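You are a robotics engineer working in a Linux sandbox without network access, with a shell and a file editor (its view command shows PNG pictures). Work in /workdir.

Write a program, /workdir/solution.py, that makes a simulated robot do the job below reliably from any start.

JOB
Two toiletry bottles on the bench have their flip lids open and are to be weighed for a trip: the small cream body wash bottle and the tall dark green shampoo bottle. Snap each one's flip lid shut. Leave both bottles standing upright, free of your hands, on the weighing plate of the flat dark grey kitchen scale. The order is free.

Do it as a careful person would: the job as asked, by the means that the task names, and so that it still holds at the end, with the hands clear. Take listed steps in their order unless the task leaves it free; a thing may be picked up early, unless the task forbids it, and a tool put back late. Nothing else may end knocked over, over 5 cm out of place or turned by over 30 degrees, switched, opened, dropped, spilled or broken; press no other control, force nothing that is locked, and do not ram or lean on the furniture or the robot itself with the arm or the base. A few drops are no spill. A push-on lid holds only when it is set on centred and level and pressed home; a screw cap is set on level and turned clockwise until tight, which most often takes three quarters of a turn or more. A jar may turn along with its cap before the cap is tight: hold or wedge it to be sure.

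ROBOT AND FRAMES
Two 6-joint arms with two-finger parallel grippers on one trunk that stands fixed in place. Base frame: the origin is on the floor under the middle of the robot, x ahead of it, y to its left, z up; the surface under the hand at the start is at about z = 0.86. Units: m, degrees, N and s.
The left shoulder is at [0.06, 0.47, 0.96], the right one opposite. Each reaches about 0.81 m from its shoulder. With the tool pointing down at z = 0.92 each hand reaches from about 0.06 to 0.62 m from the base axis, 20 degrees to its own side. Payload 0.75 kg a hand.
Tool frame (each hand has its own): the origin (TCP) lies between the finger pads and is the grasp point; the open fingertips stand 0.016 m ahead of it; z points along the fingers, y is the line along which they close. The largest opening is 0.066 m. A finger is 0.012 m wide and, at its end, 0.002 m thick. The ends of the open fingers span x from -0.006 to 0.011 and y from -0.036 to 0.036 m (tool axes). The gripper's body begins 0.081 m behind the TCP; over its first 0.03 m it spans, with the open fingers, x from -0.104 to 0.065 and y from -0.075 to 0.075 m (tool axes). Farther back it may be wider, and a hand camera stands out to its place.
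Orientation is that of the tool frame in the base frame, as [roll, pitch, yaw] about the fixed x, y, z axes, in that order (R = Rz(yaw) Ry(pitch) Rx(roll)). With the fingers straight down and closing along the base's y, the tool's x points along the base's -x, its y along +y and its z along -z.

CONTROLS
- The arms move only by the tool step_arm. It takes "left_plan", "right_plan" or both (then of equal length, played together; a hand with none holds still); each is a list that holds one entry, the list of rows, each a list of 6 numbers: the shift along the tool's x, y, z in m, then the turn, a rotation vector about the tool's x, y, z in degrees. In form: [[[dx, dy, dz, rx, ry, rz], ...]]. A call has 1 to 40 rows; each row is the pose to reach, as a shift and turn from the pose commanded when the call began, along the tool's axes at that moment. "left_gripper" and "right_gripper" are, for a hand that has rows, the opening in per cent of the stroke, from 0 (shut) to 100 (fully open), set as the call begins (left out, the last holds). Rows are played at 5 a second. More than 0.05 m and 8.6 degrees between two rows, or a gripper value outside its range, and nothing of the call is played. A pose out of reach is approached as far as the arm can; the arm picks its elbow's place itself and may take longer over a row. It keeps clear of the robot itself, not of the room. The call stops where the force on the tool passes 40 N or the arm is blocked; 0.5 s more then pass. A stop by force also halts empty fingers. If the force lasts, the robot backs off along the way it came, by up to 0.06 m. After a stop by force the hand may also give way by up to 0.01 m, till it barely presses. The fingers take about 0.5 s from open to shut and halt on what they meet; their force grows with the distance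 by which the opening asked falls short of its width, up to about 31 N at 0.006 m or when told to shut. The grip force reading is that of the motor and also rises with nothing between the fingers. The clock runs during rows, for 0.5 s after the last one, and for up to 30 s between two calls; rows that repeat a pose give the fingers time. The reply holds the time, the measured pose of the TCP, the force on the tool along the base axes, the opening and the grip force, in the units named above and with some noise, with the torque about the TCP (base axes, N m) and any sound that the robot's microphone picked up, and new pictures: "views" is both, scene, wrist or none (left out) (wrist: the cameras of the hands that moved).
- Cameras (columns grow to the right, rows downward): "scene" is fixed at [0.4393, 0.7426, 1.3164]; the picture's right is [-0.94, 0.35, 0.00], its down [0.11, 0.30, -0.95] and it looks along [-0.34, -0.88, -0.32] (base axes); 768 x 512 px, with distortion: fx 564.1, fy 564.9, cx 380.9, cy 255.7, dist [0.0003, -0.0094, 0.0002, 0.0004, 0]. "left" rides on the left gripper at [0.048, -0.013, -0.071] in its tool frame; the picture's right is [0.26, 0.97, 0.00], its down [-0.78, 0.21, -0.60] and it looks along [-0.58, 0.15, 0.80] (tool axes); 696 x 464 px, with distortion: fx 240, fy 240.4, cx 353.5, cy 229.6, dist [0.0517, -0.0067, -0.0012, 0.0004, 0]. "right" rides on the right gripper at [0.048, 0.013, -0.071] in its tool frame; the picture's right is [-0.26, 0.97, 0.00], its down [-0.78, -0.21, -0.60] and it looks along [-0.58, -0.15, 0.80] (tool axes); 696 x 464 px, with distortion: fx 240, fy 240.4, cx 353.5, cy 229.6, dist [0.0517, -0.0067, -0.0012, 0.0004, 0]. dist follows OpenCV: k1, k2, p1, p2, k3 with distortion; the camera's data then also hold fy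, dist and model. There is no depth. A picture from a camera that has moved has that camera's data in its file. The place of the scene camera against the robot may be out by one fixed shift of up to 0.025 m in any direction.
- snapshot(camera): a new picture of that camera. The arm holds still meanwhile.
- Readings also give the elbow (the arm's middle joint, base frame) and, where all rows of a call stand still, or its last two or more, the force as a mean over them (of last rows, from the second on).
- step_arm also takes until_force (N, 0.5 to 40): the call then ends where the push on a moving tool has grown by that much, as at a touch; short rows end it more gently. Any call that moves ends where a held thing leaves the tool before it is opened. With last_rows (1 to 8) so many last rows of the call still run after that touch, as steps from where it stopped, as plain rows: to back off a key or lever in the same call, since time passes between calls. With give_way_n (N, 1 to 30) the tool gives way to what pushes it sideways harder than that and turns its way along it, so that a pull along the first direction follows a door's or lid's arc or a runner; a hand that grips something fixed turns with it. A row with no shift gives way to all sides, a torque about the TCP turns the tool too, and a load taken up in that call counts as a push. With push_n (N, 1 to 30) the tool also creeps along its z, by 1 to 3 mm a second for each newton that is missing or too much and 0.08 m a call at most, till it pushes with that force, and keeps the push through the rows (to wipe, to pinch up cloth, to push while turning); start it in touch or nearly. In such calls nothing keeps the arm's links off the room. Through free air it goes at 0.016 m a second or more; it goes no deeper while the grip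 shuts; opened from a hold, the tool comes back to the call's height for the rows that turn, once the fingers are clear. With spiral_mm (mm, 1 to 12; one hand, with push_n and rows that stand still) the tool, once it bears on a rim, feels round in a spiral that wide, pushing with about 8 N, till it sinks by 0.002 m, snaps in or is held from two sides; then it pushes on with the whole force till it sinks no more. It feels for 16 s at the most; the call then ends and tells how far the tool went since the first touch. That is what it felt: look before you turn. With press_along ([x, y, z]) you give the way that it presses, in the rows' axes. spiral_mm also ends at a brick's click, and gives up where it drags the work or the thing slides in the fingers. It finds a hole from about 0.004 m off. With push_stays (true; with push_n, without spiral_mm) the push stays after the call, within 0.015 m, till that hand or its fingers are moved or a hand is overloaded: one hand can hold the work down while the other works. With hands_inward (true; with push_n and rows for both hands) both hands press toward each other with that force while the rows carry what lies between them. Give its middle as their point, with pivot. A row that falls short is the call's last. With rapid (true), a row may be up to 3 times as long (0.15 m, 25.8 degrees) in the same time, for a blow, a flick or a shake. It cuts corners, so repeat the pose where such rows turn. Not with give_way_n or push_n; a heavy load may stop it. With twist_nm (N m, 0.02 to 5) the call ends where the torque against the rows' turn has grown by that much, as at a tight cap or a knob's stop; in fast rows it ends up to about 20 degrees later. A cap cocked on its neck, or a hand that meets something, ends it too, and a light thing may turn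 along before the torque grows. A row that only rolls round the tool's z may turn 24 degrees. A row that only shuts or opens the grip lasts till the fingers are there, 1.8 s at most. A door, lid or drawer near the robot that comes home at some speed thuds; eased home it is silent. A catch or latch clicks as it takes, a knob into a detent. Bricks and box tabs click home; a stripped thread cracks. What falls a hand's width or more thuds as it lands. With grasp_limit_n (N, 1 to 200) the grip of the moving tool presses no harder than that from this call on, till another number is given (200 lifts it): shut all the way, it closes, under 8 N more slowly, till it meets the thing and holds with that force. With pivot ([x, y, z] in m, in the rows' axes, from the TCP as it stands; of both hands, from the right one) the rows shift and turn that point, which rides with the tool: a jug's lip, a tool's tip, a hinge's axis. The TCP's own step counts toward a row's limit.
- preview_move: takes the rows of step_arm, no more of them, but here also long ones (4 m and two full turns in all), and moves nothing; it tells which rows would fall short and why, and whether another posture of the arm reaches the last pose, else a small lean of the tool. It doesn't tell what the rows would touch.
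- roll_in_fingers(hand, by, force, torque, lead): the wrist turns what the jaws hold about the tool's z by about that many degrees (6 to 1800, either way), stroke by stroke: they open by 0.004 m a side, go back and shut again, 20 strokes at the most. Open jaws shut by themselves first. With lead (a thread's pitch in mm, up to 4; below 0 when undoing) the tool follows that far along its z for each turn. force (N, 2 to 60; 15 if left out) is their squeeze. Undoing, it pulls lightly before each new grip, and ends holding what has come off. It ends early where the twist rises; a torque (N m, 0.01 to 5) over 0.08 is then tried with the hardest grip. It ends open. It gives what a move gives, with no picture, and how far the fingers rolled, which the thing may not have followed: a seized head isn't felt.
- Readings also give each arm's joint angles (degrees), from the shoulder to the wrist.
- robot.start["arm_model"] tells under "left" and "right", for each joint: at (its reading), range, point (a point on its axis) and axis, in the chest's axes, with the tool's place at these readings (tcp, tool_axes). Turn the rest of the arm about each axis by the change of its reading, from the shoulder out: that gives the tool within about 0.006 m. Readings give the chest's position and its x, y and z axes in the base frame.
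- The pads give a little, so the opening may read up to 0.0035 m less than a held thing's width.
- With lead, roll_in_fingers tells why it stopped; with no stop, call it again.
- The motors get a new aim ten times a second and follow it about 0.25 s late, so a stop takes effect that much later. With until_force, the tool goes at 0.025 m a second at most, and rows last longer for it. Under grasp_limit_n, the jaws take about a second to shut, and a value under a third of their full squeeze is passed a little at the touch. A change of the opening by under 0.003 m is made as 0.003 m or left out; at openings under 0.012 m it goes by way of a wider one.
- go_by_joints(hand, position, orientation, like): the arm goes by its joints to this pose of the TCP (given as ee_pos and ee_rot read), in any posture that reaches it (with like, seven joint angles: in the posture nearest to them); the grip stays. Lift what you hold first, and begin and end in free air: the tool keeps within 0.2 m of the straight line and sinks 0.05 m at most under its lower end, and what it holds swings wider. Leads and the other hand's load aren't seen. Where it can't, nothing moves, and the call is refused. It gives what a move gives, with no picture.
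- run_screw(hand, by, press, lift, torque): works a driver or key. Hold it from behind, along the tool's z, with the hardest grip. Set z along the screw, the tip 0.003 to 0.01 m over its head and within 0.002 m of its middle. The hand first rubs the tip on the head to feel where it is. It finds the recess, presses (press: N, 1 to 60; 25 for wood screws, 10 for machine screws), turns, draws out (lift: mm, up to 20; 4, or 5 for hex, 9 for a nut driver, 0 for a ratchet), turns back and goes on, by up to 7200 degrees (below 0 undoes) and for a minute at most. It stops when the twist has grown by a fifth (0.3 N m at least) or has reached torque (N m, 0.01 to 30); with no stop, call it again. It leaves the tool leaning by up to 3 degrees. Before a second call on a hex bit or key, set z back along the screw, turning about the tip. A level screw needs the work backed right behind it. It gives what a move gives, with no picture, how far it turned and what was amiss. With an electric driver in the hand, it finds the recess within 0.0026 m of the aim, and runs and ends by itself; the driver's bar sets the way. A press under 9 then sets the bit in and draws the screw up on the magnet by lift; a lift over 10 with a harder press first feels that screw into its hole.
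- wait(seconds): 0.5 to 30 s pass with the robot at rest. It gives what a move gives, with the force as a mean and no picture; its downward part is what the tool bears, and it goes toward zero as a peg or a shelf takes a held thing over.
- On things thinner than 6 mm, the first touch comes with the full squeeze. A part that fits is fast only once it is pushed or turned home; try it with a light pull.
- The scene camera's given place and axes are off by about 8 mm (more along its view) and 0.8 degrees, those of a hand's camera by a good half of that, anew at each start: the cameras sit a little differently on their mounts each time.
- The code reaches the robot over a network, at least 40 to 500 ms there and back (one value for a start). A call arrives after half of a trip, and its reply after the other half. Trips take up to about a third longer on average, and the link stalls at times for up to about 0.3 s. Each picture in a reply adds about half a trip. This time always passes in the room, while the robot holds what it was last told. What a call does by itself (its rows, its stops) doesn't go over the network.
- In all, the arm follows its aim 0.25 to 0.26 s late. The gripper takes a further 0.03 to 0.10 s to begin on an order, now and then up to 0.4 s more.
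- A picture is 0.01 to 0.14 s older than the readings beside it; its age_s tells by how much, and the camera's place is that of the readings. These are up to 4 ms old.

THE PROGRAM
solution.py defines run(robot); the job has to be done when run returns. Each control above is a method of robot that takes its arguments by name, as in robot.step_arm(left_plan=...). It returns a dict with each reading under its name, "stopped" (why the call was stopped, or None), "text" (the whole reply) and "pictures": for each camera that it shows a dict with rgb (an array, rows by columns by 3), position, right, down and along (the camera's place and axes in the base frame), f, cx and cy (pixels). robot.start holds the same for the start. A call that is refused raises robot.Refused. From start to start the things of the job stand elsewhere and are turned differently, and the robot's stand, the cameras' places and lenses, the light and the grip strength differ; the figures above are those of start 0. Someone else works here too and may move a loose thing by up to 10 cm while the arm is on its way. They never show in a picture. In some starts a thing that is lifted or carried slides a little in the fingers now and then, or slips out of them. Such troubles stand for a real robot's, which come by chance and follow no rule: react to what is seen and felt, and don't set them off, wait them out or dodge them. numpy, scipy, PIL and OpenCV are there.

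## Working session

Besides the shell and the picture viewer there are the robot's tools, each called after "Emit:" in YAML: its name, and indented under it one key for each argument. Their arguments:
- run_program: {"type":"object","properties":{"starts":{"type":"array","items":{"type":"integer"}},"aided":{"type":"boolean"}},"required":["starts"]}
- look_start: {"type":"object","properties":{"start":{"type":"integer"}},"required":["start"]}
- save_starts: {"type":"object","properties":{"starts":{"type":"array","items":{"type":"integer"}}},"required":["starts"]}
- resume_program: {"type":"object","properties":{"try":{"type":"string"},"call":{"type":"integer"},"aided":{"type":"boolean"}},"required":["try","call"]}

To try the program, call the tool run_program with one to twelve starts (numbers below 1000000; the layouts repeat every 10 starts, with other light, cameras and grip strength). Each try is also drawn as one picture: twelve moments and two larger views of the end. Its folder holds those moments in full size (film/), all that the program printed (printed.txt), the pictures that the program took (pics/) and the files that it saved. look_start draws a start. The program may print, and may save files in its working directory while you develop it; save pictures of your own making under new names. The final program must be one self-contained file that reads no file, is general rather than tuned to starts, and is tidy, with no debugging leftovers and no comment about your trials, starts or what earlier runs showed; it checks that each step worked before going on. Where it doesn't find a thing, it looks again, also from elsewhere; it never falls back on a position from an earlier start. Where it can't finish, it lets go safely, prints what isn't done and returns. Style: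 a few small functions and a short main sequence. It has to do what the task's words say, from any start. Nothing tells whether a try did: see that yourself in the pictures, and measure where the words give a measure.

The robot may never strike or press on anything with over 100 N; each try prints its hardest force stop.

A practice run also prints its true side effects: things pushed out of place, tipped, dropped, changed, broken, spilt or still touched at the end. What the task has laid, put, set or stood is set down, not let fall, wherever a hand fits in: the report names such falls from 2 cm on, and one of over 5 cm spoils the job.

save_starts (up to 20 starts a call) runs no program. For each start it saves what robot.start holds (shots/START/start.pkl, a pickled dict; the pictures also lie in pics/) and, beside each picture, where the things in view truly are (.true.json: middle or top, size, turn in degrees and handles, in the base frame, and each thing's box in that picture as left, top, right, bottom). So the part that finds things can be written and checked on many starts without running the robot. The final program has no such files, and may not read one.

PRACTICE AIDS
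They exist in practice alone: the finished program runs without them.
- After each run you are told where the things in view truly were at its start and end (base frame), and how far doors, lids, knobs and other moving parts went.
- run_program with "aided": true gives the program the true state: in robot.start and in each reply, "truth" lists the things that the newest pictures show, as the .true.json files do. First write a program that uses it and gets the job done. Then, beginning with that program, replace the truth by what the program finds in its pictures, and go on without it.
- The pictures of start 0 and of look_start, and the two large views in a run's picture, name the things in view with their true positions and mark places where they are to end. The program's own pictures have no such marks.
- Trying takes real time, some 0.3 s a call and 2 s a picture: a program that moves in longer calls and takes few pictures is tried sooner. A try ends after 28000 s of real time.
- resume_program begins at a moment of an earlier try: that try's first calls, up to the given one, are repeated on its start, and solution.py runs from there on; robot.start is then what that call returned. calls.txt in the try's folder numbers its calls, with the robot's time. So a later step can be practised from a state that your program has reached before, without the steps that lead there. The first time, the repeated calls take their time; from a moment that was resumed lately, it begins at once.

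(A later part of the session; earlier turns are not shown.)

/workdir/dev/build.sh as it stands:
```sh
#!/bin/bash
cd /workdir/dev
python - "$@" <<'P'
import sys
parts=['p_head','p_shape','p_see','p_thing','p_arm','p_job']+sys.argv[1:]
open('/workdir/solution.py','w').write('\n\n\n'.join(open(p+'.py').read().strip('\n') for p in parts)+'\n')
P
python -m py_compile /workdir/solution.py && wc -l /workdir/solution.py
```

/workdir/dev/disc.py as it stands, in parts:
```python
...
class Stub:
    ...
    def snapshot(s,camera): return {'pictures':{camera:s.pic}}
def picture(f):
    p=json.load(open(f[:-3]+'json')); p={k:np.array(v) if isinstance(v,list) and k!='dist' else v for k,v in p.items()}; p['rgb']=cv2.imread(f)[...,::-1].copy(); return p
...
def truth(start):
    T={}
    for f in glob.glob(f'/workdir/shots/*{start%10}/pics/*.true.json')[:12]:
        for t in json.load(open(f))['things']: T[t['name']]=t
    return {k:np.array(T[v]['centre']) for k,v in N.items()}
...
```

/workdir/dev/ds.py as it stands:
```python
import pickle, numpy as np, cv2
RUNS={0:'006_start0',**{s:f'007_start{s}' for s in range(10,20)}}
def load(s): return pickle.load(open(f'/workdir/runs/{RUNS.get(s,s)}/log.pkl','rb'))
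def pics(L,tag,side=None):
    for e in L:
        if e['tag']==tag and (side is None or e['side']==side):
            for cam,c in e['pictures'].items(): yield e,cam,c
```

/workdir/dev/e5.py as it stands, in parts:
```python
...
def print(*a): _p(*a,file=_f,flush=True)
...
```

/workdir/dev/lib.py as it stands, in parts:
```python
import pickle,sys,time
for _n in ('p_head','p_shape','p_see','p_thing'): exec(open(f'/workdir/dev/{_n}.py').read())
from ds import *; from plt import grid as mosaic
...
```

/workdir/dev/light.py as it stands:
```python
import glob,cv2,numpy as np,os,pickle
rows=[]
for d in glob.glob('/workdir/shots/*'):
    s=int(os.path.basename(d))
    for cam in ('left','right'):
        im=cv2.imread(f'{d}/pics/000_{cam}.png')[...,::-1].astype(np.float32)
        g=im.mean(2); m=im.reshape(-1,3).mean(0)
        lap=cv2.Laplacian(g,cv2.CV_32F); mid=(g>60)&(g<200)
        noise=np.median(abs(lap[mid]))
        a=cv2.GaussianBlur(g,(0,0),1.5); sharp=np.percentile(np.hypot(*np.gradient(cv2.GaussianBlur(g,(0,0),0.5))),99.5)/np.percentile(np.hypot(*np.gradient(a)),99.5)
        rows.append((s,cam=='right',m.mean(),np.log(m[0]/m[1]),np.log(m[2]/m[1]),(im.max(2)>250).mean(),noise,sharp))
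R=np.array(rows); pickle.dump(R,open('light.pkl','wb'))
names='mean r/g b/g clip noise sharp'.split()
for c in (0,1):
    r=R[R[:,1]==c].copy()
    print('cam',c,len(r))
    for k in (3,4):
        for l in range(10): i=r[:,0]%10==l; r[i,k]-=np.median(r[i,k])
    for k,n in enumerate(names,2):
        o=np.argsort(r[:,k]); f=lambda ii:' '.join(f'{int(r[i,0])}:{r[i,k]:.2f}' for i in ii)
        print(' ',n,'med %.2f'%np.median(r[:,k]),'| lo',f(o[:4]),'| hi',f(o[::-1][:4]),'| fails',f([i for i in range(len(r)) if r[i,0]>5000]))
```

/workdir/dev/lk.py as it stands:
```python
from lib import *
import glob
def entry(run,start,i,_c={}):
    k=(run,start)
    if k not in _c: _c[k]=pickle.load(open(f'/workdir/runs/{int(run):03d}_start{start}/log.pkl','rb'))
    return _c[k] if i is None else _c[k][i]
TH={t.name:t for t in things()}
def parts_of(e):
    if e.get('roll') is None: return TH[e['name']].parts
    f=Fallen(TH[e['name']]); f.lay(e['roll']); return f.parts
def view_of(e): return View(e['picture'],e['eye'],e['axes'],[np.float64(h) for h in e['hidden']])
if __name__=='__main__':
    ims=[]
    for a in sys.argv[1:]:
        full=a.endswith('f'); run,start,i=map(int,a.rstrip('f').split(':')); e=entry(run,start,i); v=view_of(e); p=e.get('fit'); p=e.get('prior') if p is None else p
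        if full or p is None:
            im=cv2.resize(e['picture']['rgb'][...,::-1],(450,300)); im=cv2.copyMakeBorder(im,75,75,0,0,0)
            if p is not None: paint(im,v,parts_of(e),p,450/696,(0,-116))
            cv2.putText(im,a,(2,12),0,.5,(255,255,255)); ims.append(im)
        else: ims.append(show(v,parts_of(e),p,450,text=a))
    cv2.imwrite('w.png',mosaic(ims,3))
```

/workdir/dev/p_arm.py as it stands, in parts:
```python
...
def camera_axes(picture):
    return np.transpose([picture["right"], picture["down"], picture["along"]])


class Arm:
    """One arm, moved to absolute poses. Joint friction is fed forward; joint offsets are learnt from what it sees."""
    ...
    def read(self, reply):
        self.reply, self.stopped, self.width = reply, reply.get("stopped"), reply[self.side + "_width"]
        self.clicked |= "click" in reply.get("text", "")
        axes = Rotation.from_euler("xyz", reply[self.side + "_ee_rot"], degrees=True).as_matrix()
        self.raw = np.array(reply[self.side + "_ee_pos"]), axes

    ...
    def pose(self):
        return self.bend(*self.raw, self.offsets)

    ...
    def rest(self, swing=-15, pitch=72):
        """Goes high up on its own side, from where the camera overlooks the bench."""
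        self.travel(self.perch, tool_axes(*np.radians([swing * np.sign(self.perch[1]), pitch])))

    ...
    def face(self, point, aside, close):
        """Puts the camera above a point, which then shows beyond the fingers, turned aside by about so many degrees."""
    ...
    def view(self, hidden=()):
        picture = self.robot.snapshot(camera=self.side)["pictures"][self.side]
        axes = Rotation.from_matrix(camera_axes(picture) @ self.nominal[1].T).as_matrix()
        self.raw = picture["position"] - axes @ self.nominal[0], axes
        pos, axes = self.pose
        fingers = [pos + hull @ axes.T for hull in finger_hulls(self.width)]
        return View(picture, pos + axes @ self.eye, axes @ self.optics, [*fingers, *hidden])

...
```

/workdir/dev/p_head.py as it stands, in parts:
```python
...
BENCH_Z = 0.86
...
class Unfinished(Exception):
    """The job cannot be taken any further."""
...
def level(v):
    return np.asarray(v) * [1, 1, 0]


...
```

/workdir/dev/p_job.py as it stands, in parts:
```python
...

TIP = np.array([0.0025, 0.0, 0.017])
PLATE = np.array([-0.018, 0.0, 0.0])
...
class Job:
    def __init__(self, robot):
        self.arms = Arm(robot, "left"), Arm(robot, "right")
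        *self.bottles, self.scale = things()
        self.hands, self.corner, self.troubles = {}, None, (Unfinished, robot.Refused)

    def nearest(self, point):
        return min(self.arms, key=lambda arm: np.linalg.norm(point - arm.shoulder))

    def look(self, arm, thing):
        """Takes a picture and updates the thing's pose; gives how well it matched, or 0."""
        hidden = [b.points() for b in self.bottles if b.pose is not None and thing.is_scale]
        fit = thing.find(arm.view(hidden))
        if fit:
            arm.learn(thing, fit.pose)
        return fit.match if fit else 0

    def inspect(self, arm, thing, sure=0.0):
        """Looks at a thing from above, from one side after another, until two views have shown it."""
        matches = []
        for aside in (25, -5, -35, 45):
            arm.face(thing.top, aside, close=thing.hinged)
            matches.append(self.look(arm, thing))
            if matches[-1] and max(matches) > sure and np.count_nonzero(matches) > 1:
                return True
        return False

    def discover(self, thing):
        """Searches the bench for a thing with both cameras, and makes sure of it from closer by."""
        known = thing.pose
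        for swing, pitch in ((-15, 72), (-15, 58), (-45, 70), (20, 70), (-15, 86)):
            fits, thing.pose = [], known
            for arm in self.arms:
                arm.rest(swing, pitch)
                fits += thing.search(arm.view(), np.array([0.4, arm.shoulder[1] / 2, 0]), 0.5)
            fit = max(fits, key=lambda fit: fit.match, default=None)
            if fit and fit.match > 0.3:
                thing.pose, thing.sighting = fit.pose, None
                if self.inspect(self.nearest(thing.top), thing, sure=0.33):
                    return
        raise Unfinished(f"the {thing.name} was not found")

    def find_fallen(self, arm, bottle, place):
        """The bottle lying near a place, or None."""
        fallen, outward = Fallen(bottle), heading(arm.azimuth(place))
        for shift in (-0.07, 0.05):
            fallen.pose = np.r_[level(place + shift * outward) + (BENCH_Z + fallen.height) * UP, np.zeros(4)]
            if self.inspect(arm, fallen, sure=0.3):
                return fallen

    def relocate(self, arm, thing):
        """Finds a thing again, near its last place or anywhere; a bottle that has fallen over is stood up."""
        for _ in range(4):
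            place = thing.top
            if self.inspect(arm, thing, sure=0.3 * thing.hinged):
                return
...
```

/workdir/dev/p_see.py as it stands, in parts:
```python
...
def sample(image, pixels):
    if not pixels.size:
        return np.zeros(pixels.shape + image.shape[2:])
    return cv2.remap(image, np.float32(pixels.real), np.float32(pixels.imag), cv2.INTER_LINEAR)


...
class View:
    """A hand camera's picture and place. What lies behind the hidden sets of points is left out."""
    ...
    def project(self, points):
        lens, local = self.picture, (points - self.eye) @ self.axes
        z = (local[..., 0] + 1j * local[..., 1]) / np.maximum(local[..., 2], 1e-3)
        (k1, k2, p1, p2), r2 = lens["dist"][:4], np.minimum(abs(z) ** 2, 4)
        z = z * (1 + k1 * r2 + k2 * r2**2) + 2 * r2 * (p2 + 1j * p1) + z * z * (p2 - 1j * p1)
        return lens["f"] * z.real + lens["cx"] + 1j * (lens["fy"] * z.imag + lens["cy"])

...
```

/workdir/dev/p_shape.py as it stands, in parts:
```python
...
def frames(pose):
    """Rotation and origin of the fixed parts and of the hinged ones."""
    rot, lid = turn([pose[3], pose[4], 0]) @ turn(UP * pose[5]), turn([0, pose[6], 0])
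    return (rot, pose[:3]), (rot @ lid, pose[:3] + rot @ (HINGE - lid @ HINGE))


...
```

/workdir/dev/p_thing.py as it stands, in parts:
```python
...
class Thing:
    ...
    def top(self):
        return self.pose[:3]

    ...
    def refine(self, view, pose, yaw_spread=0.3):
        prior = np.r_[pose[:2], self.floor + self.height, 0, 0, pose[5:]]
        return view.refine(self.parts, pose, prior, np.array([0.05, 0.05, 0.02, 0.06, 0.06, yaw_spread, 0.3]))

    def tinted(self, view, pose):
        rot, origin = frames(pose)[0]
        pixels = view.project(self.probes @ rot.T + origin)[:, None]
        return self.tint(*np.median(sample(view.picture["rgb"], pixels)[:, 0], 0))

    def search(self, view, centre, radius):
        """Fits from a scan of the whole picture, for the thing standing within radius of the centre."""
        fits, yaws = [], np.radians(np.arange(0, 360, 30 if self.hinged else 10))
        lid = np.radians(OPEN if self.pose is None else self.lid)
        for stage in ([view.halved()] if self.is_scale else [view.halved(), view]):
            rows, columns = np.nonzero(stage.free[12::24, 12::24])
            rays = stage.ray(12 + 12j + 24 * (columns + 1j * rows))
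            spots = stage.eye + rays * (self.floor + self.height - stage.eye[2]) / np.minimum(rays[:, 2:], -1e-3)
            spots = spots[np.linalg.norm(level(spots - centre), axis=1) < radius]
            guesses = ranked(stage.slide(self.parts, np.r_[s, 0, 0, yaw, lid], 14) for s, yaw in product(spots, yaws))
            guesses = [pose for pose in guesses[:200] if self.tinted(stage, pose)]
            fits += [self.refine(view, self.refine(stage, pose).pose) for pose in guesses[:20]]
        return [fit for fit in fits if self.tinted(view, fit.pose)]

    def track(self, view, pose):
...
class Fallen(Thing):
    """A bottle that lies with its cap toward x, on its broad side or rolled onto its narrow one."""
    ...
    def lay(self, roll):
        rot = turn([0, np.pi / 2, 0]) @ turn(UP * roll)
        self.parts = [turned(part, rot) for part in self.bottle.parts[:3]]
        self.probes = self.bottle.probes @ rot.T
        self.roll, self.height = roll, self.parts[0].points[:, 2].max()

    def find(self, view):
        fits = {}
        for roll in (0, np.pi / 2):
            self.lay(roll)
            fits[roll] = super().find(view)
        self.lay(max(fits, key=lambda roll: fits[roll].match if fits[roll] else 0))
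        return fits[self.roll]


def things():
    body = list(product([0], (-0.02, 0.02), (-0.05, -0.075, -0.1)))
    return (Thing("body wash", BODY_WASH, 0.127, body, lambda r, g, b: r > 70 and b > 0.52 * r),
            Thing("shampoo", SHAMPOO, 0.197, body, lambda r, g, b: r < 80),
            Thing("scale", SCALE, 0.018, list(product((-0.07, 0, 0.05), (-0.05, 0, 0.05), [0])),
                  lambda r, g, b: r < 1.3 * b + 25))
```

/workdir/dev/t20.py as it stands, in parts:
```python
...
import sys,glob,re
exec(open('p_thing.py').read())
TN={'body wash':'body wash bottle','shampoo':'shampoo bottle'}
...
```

```bash
cd /workdir/dev; sed -i "s/('p_head','p_shape','p_see','p_thing')/('p_head','p_shape','p_see','p_thing','p_arm')/" lib.py; export OMP_NUM_THREADS=1; python disc.py 022 7754 2 5 8 11 14 20 27 > a.txt & python disc.py 022 8865 3 6 9 12 27 30 45 48 60 > b.txt; wait; cat a.txt; echo; cat b.txt
```

```text
2 l body true 0.43 false 0.21 | sham true 0.48 false 0.18 | scal true 0.51 false 0.16
5 r body true 0.00 false 0.19 | sham true 0.47 false 0.24 | scal true 0.52 false 0.21
8 l body true 0.00 false 0.24 | sham true 0.33 false 0.25 | scal true 0.00 false 0.16
11 r body true 0.00 false 0.19 | sham true 0.45 false 0.25 | scal true 0.00 false 0.18
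14 l body true 0.00 false 0.27 | sham true 0.00 false 0.44 | scal true 0.51 false 0.16
20 l body true 0.43 false 0.18 | sham true 0.00 false 0.15 | scal true 0.00 false 0.18
27 l body true 0.41 false 0.25 | sham true 0.00 false 0.21 | scal true 0.52 false 0.22

3 l body true 0.24 false 0.26 | sham true 0.00 false 0.20 | scal true 0.51 false 0.16
6 r body true 0.00 false 0.17 | sham true 0.49 false 0.22 | scal true 0.42 false 0.22
9 l body true 0.24 false 0.27 | sham true 0.00 false 0.20 | scal true 0.00 false 0.18
12 r body true 0.13 false 0.18 | sham true 0.48 false 0.20 | scal true 0.48 false 0.19
27 l body true 0.18 false 0.23 | sham true 0.00 false 0.18 | scal true 0.18 false 0.19
30 r body true 0.00 false 0.20 | sham true 0.47 false 0.19 | scal true 0.18 false 0.21
45 l body true 0.23 false 0.26 | sham true 0.00 false 0.16 | scal true 0.00 false 0.19
48 r body true 0.00 false 0.23 | sham true 0.53 false 0.17 | scal true 0.00 false 0.26
60 l body true 0.26 false 0.21 | sham true 0.00 false 0.21 | scal true 0.51 false 0.17
```

```bash
cd /workdir/dev; cat > disc2.py <<'P'
from disc import *
res=[]
starts=sorted(int(os.path.basename(d)) for d in glob.glob('/workdir/shots/*'))
starts=[s for s in starts if s>=1000][int(sys.argv[1])::2]
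starts=starts[:35]+starts[-1:]
for s in starts:
    st=Stub(s).start; p=st['pictures']['scene']; v=View(p,np.array(p['position']),camera_axes(p)); T=truth(s); t0=time.time()
    for th in things()[:2]:
        fits=th.search(v,np.array([0.4,0,0]),0.6); d=lambda f:np.linalg.norm((f.pose[:3]-T[th.name])[:2])
        res.append((s,th.name,max([f.match for f in fits if d(f)<0.06],default=0),max([f.match for f in fits if d(f)>=0.06],default=0),time.time()-t0))
pickle.dump(res,open(f'd{sys.argv[1]}.pkl','wb'))
P
export OMP_NUM_THREADS=1; python disc2.py 0 & python disc2.py 1; wait; python - <<'P'
import pickle,numpy as np
R=pickle.load(open('/workdir/dev/d0.pkl','rb'))+pickle.load(open('/workdir/dev/d1.pkl','rb'))
for n in ('body wash','shampoo'):
    for l in range(10): print(n,l,' '.join(f'{r[2]:.2f}/{r[3]:.2f}' for r in R if r[1]==n and r[0]%10==l))
print(np.mean([r[4] for r in R]))
P
```

```text
Traceback (most recent call last):
  File "/workdir/dev/disc2.py", line 7, in <module>
    st=Stub(s).start; p=st['pictures']['scene']; v=View(p,np.array(p['position']),camera_axes(p)); T=truth(s); t0=time.time()
                                                                                                     ~~~~~^^^
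  File "/workdir/dev/disc.py", line 13, in truth
    return {k:np.array(T[v]['centre']) for k,v in N.items()}
                       ~^^^
KeyError: 'kitchen scale'
Traceback (most recent call last):
  File "<stdin>", line 2, in <module>
FileNotFoundError: [Errno 2] No such file or directory: '/workdir/dev/d0.pkl'
```

```bash
cd /workdir/dev; sed -i "s/for k,v in N.items()}/for k,v in N.items() if v in T}/" disc.py; export OMP_NUM_THREADS=1; python disc2.py 0; python - <<'P'
import pickle,numpy as np
R=pickle.load(open('/workdir/dev/d0.pkl','rb'))+pickle.load(open('/workdir/dev/d1.pkl','rb'))
for n in ('body wash','shampoo'):
    for l in range(10): print(n,l,' '.join(f'{r[2]:.2f}/{r[3]:.2f}' for r in R if r[1]==n and r[0]%10==l))
print(np.mean([r[4] for r in R]))
P
```

```text
body wash 0 0.37/0.21 0.37/0.22 0.35/0.20 0.33/0.23 0.36/0.28 0.41/0.21 0.40/0.20
body wash 1 0.37/0.31 0.00/0.25 0.37/0.34 0.35/0.30 0.39/0.29 0.40/0.31 0.27/0.33
body wash 2 0.33/0.28 0.37/0.20 0.36/0.30 0.32/0.25 0.32/0.37 0.37/0.26 0.42/0.21
body wash 3 0.48/0.21 0.48/0.34 0.31/0.27 0.52/0.21 0.32/0.16 0.42/0.25 0.45/0.19
body wash 4 0.37/0.24 0.23/0.22 0.49/0.19 0.35/0.19 0.51/0.24 0.30/0.25 0.33/0.29 0.28/0.18
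body wash 5 0.26/0.22 0.43/0.22 0.47/0.00 0.38/0.15 0.39/0.19 0.44/0.20 0.39/0.22 0.45/0.21
body wash 6 0.49/0.23 0.45/0.07 0.46/0.26 0.45/0.17 0.32/0.28 0.48/0.15 0.23/0.20
body wash 7 0.30/0.30 0.53/0.31 0.46/0.20 0.47/0.27 0.32/0.27 0.56/0.21 0.47/0.31
body wash 8 0.45/0.19 0.26/0.17 0.41/0.22 0.31/0.27 0.39/0.17 0.39/0.31 0.40/0.26
body wash 9 0.32/0.26 0.49/0.36 0.50/0.31 0.48/0.19 0.32/0.30 0.37/0.32 0.46/0.23
shampoo 0 0.44/0.11 0.43/0.31 0.45/0.21 0.45/0.12 0.45/0.19 0.42/0.15 0.45/0.26
shampoo 1 0.48/0.24 0.35/0.18 0.49/0.22 0.46/0.32 0.45/0.27 0.46/0.22 0.41/0.27
shampoo 2 0.43/0.25 0.50/0.15 0.36/0.24 0.39/0.14 0.41/0.38 0.47/0.17 0.41/0.28
shampoo 3 0.48/0.13 0.41/0.13 0.42/0.21 0.44/0.32 0.42/0.25 0.39/0.31 0.44/0.16
shampoo 4 0.39/0.18 0.42/0.23 0.41/0.18 0.50/0.22 0.43/0.17 0.44/0.41 0.45/0.33 0.38/0.24
shampoo 5 0.45/0.26 0.44/0.00 0.45/0.13 0.44/0.25 0.45/0.17 0.43/0.40 0.42/0.37 0.42/0.14
shampoo 6 0.41/0.24 0.40/0.14 0.45/0.17 0.43/0.13 0.49/0.29 0.43/0.19 0.45/0.22
shampoo 7 0.46/0.18 0.41/0.15 0.39/0.13 0.37/0.26 0.46/0.22 0.47/0.23 0.40/0.24
shampoo 8 0.51/0.12 0.41/0.20 0.39/0.22 0.53/0.16 0.42/0.17 0.45/0.14 0.40/0.15
shampoo 9 0.38/0.30 0.42/0.20 0.42/0.17 0.41/0.14 0.39/0.33 0.46/0.18 0.42/0.12
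7.038676801655027
```

```bash
cd /workdir/dev; python - <<'P'
s=open('p_thing.py').read()
s=s.replace('''        pixels = view.project(self.probes @ rot.T + origin)[:, None]
        return self.tint(*np.median(sample(view.picture["rgb"], pixels)[:, 0], 0))''','''        pixels = view.project(self.probes @ rot.T + origin)[:, None]
        colours = sample(view.picture["rgb"], pixels)[sample(view.free, pixels) > 0]
        return len(colours) < 3 or self.tint(*np.median(colours, 0))''')
s=s.replace('''    def tinted(self, view, pose):
''','''    def tinted(self, view, pose):
        """Whether the picture has the thing's colour at this pose, as far as that can be seen."""
''')
open('p_thing.py','w').write(s)
P
cat > col.py <<'P'
from lk import *
import os
out=[]
for f in sorted(glob.glob('/workdir/runs/0[12]*/log.pkl')):
    if int(os.path.basename(os.path.dirname(f))[:3])<12: continue
    L=pickle.load(open(f,'rb'))
    for i,e in enumerate(L):
        if e.get('fit') is None or e['name'] not in TH: continue
        th=TH[e['name']]; v=View.__new__(View); v.picture,v.eye,v.axes=e['picture'],e['eye'],e['axes']; rgb=e['picture']['rgb']
        if e.get('roll') is not None: th=Fallen(th); th.lay(e['roll'])
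        free=np.ones(rgb.shape[:2],np.uint8)
        for p in map(v.project,e['hidden']): cv2.fillConvexPoly(free, cv2.convexHull(np.int32(np.c_[p.real,p.imag])), 0)
        rot,o=frames(e['fit'])[0]; px=v.project(th.probes@rot.T+o)[:,None]; c=sample(rgb,px)[sample(free,px)>0]
        if len(c)>=3: out.append((os.path.basename(os.path.dirname(f)),i,e['name']+(' fallen' if e.get('roll') is not None else ''),np.median(c,0)))
pickle.dump(out,open('col.pkl','wb'))
np.set_printoptions(precision=2,suppress=True,linewidth=150); q=[0,0.2,1,5,50,95,99,99.8,100]
for n in sorted({o[2] for o in out}):
    o=[e for e in out if e[2]==n]; c=np.array([e[3] for e in o]); th=TH[n.replace(' fallen','')]
    print(n,len(o),'r',np.percentile(c[:,0],q),'b/r',np.percentile(c[:,2]/(c[:,0]+1),q))
    print('   fails',[(e[0],e[1],e[3]) for e in o if not th.tint(*e[3])][:6],' with casts',[sum(not th.tint(*np.minimum(x*g,255)) for x in c) for g in ([1.13,1,.87],[.87,1,1.13],[.65]*3,[1.5]*3)])
P
python col.py
```

```text
body wash 1181 r [ 82.   104.72 121.4  149.   207.5  249.   254.5  255.   255.  ] b/r [0.54 0.56 0.64 0.69 0.82 0.93 0.97 0.98 1.01]
   fails []  with casts [35, 0, 5, 0]
body wash fallen 91 r [147.  147.9 151.5 197.5 250.5 255.  255.  255.  255. ] b/r [0.6  0.6  0.62 0.66 0.93 1.   1.   1.   1.  ]
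   fails []  with casts [6, 0, 0, 0]
scale 997 r [  4.     4.99  11.96  17.    35.   160.1  201.08 215.01 217.  ] b/r [0.57 0.59 0.68 0.77 1.04 1.29 1.5  1.65 1.74]
   fails []  with casts [6, 0, 0, 1]
shampoo 1226 r [  1.     1.5    2.     3.     7.5   22.88  36.25  51.37 161.  ] b/r [0.   0.17 0.24 0.36 0.62 1.08 1.41 1.7  2.29]
   fails [('018_start124', 30, array([161., 222., 213.])), ('019_start140', 61, array([121., 127., 117.]))]  with casts [2, 2, 1, 2]
shampoo fallen 35 r [  2.5    3.28   6.41  17.85  42.    71.1  101.21 113.04 116.  ] b/r [0.57 0.58 0.61 0.68 0.88 1.15 1.22 1.25 1.25]
   fails [('018_start127', 40, array([116. , 125. , 118.5]))]  with casts [2, 1, 0, 9]
```

```bash
cd /workdir/dev; python - <<'P'
s=open('p_thing.py').read()
s=s.replace('''        return view.refine(self.parts, pose, prior, np.array([0.05, 0.05, 0.02, 0.06, 0.06, yaw_spread, 0.3]))
''','''        fit = view.refine(self.parts, pose, prior, np.array([0.05, 0.05, 0.02, 0.06, 0.06, yaw_spread, 0.3]))
        fit.match *= 1 if self.tinted(view, fit.pose) else 0.7
        return fit
''')
s=s.replace("        return [fit for fit in fits if self.tinted(view, fit.pose)]\n","        return fits\n")
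s=s.replace("r > 70 and b > 0.52 * r","r > 65 and b > 0.5 * r").replace("r < 80","r < 90")
open('p_thing.py','w').write(s)
s=open('p_job.py').read()
a=s.index('    def inspect('); b=s.index('    def find_fallen(')
s=s[:a]+'''    def inspect(self, arm, thing, sure=0.0):
        """Looks at a thing from one side after another until two views have shown it; if not, nothing is learnt."""
        matches, before = [], (thing.pose, thing.sighting, arm.offsets, arm.lessons.copy())
        for aside in (25, -5, -35, 45):
            arm.face(thing.top, aside, close=thing.hinged)
            matches.append(self.look(arm, thing))
            if matches[-1] and max(matches) > sure and np.count_nonzero(matches) > 1:
                return True
        thing.pose, thing.sighting, arm.offsets, arm.lessons = before
        return False

    def scan(self, thing, swing, pitch):
        """Fits of a thing anywhere on the bench, as both hands see it from high up."""
        for arm in self.arms:
            arm.rest(swing, pitch)
        return [fit for arm in self.arms for fit in thing.search(arm.view(), level(arm.perch) + [0.13, 0, 0], 0.5)]

    def scan_scene(self, thing):
        picture = self.robot.snapshot(camera="scene")["pictures"]["scene"]
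        return thing.search(View(picture, np.array(picture["position"]), camera_axes(picture)), BENCH, 0.6)

    def discover(self, thing):
        """Searches the bench for a thing, and makes sure of the likeliest place from closer by."""
        known, tried = thing.pose, []
        promise = lambda fit: fit.match - 0.07 * sum(np.linalg.norm(fit.pose[:2] - place) < 0.05 for place in tried)
        for swing, pitch in ((-15, 72), (-15, 58), (-45, 70), (20, 70), (-15, 86), (-15, 72)):
            fits = self.scan(thing, swing, pitch)
            if tried or all(fit.match < 0.33 for fit in fits):
                fits += self.scan_scene(thing)
            if fits:
                thing.pose, thing.sighting = max(fits, key=promise).pose, None
                tried.append(thing.top[:2])
                if self.inspect(self.nearest(thing.top), thing, sure=0.33):
                    return
                thing.pose = known
        raise Unfinished(f"the {thing.name} was not found")

'''+s[b:]
s=s.replace("level(arm.perch) + [0.13, 0, 0], 0.5)]","BENCH + arm.perch * [0, 1, 0], 0.5)]")
s=s.replace('''        self.arms = Arm(robot, "left"), Arm(robot, "right")
''','''        self.robot, self.arms = robot, (Arm(robot, "left"), Arm(robot, "right"))
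''')
s=s.replace("TIP = np.array","BENCH = np.array([0.4, 0.0, BENCH_Z])\nTIP = np.array")
open('p_job.py','w').write(s)
P
./build.sh p_log; awk 'length>120' p_job.py p_thing.py
```

```text
1053 /workdir/solution.py
```

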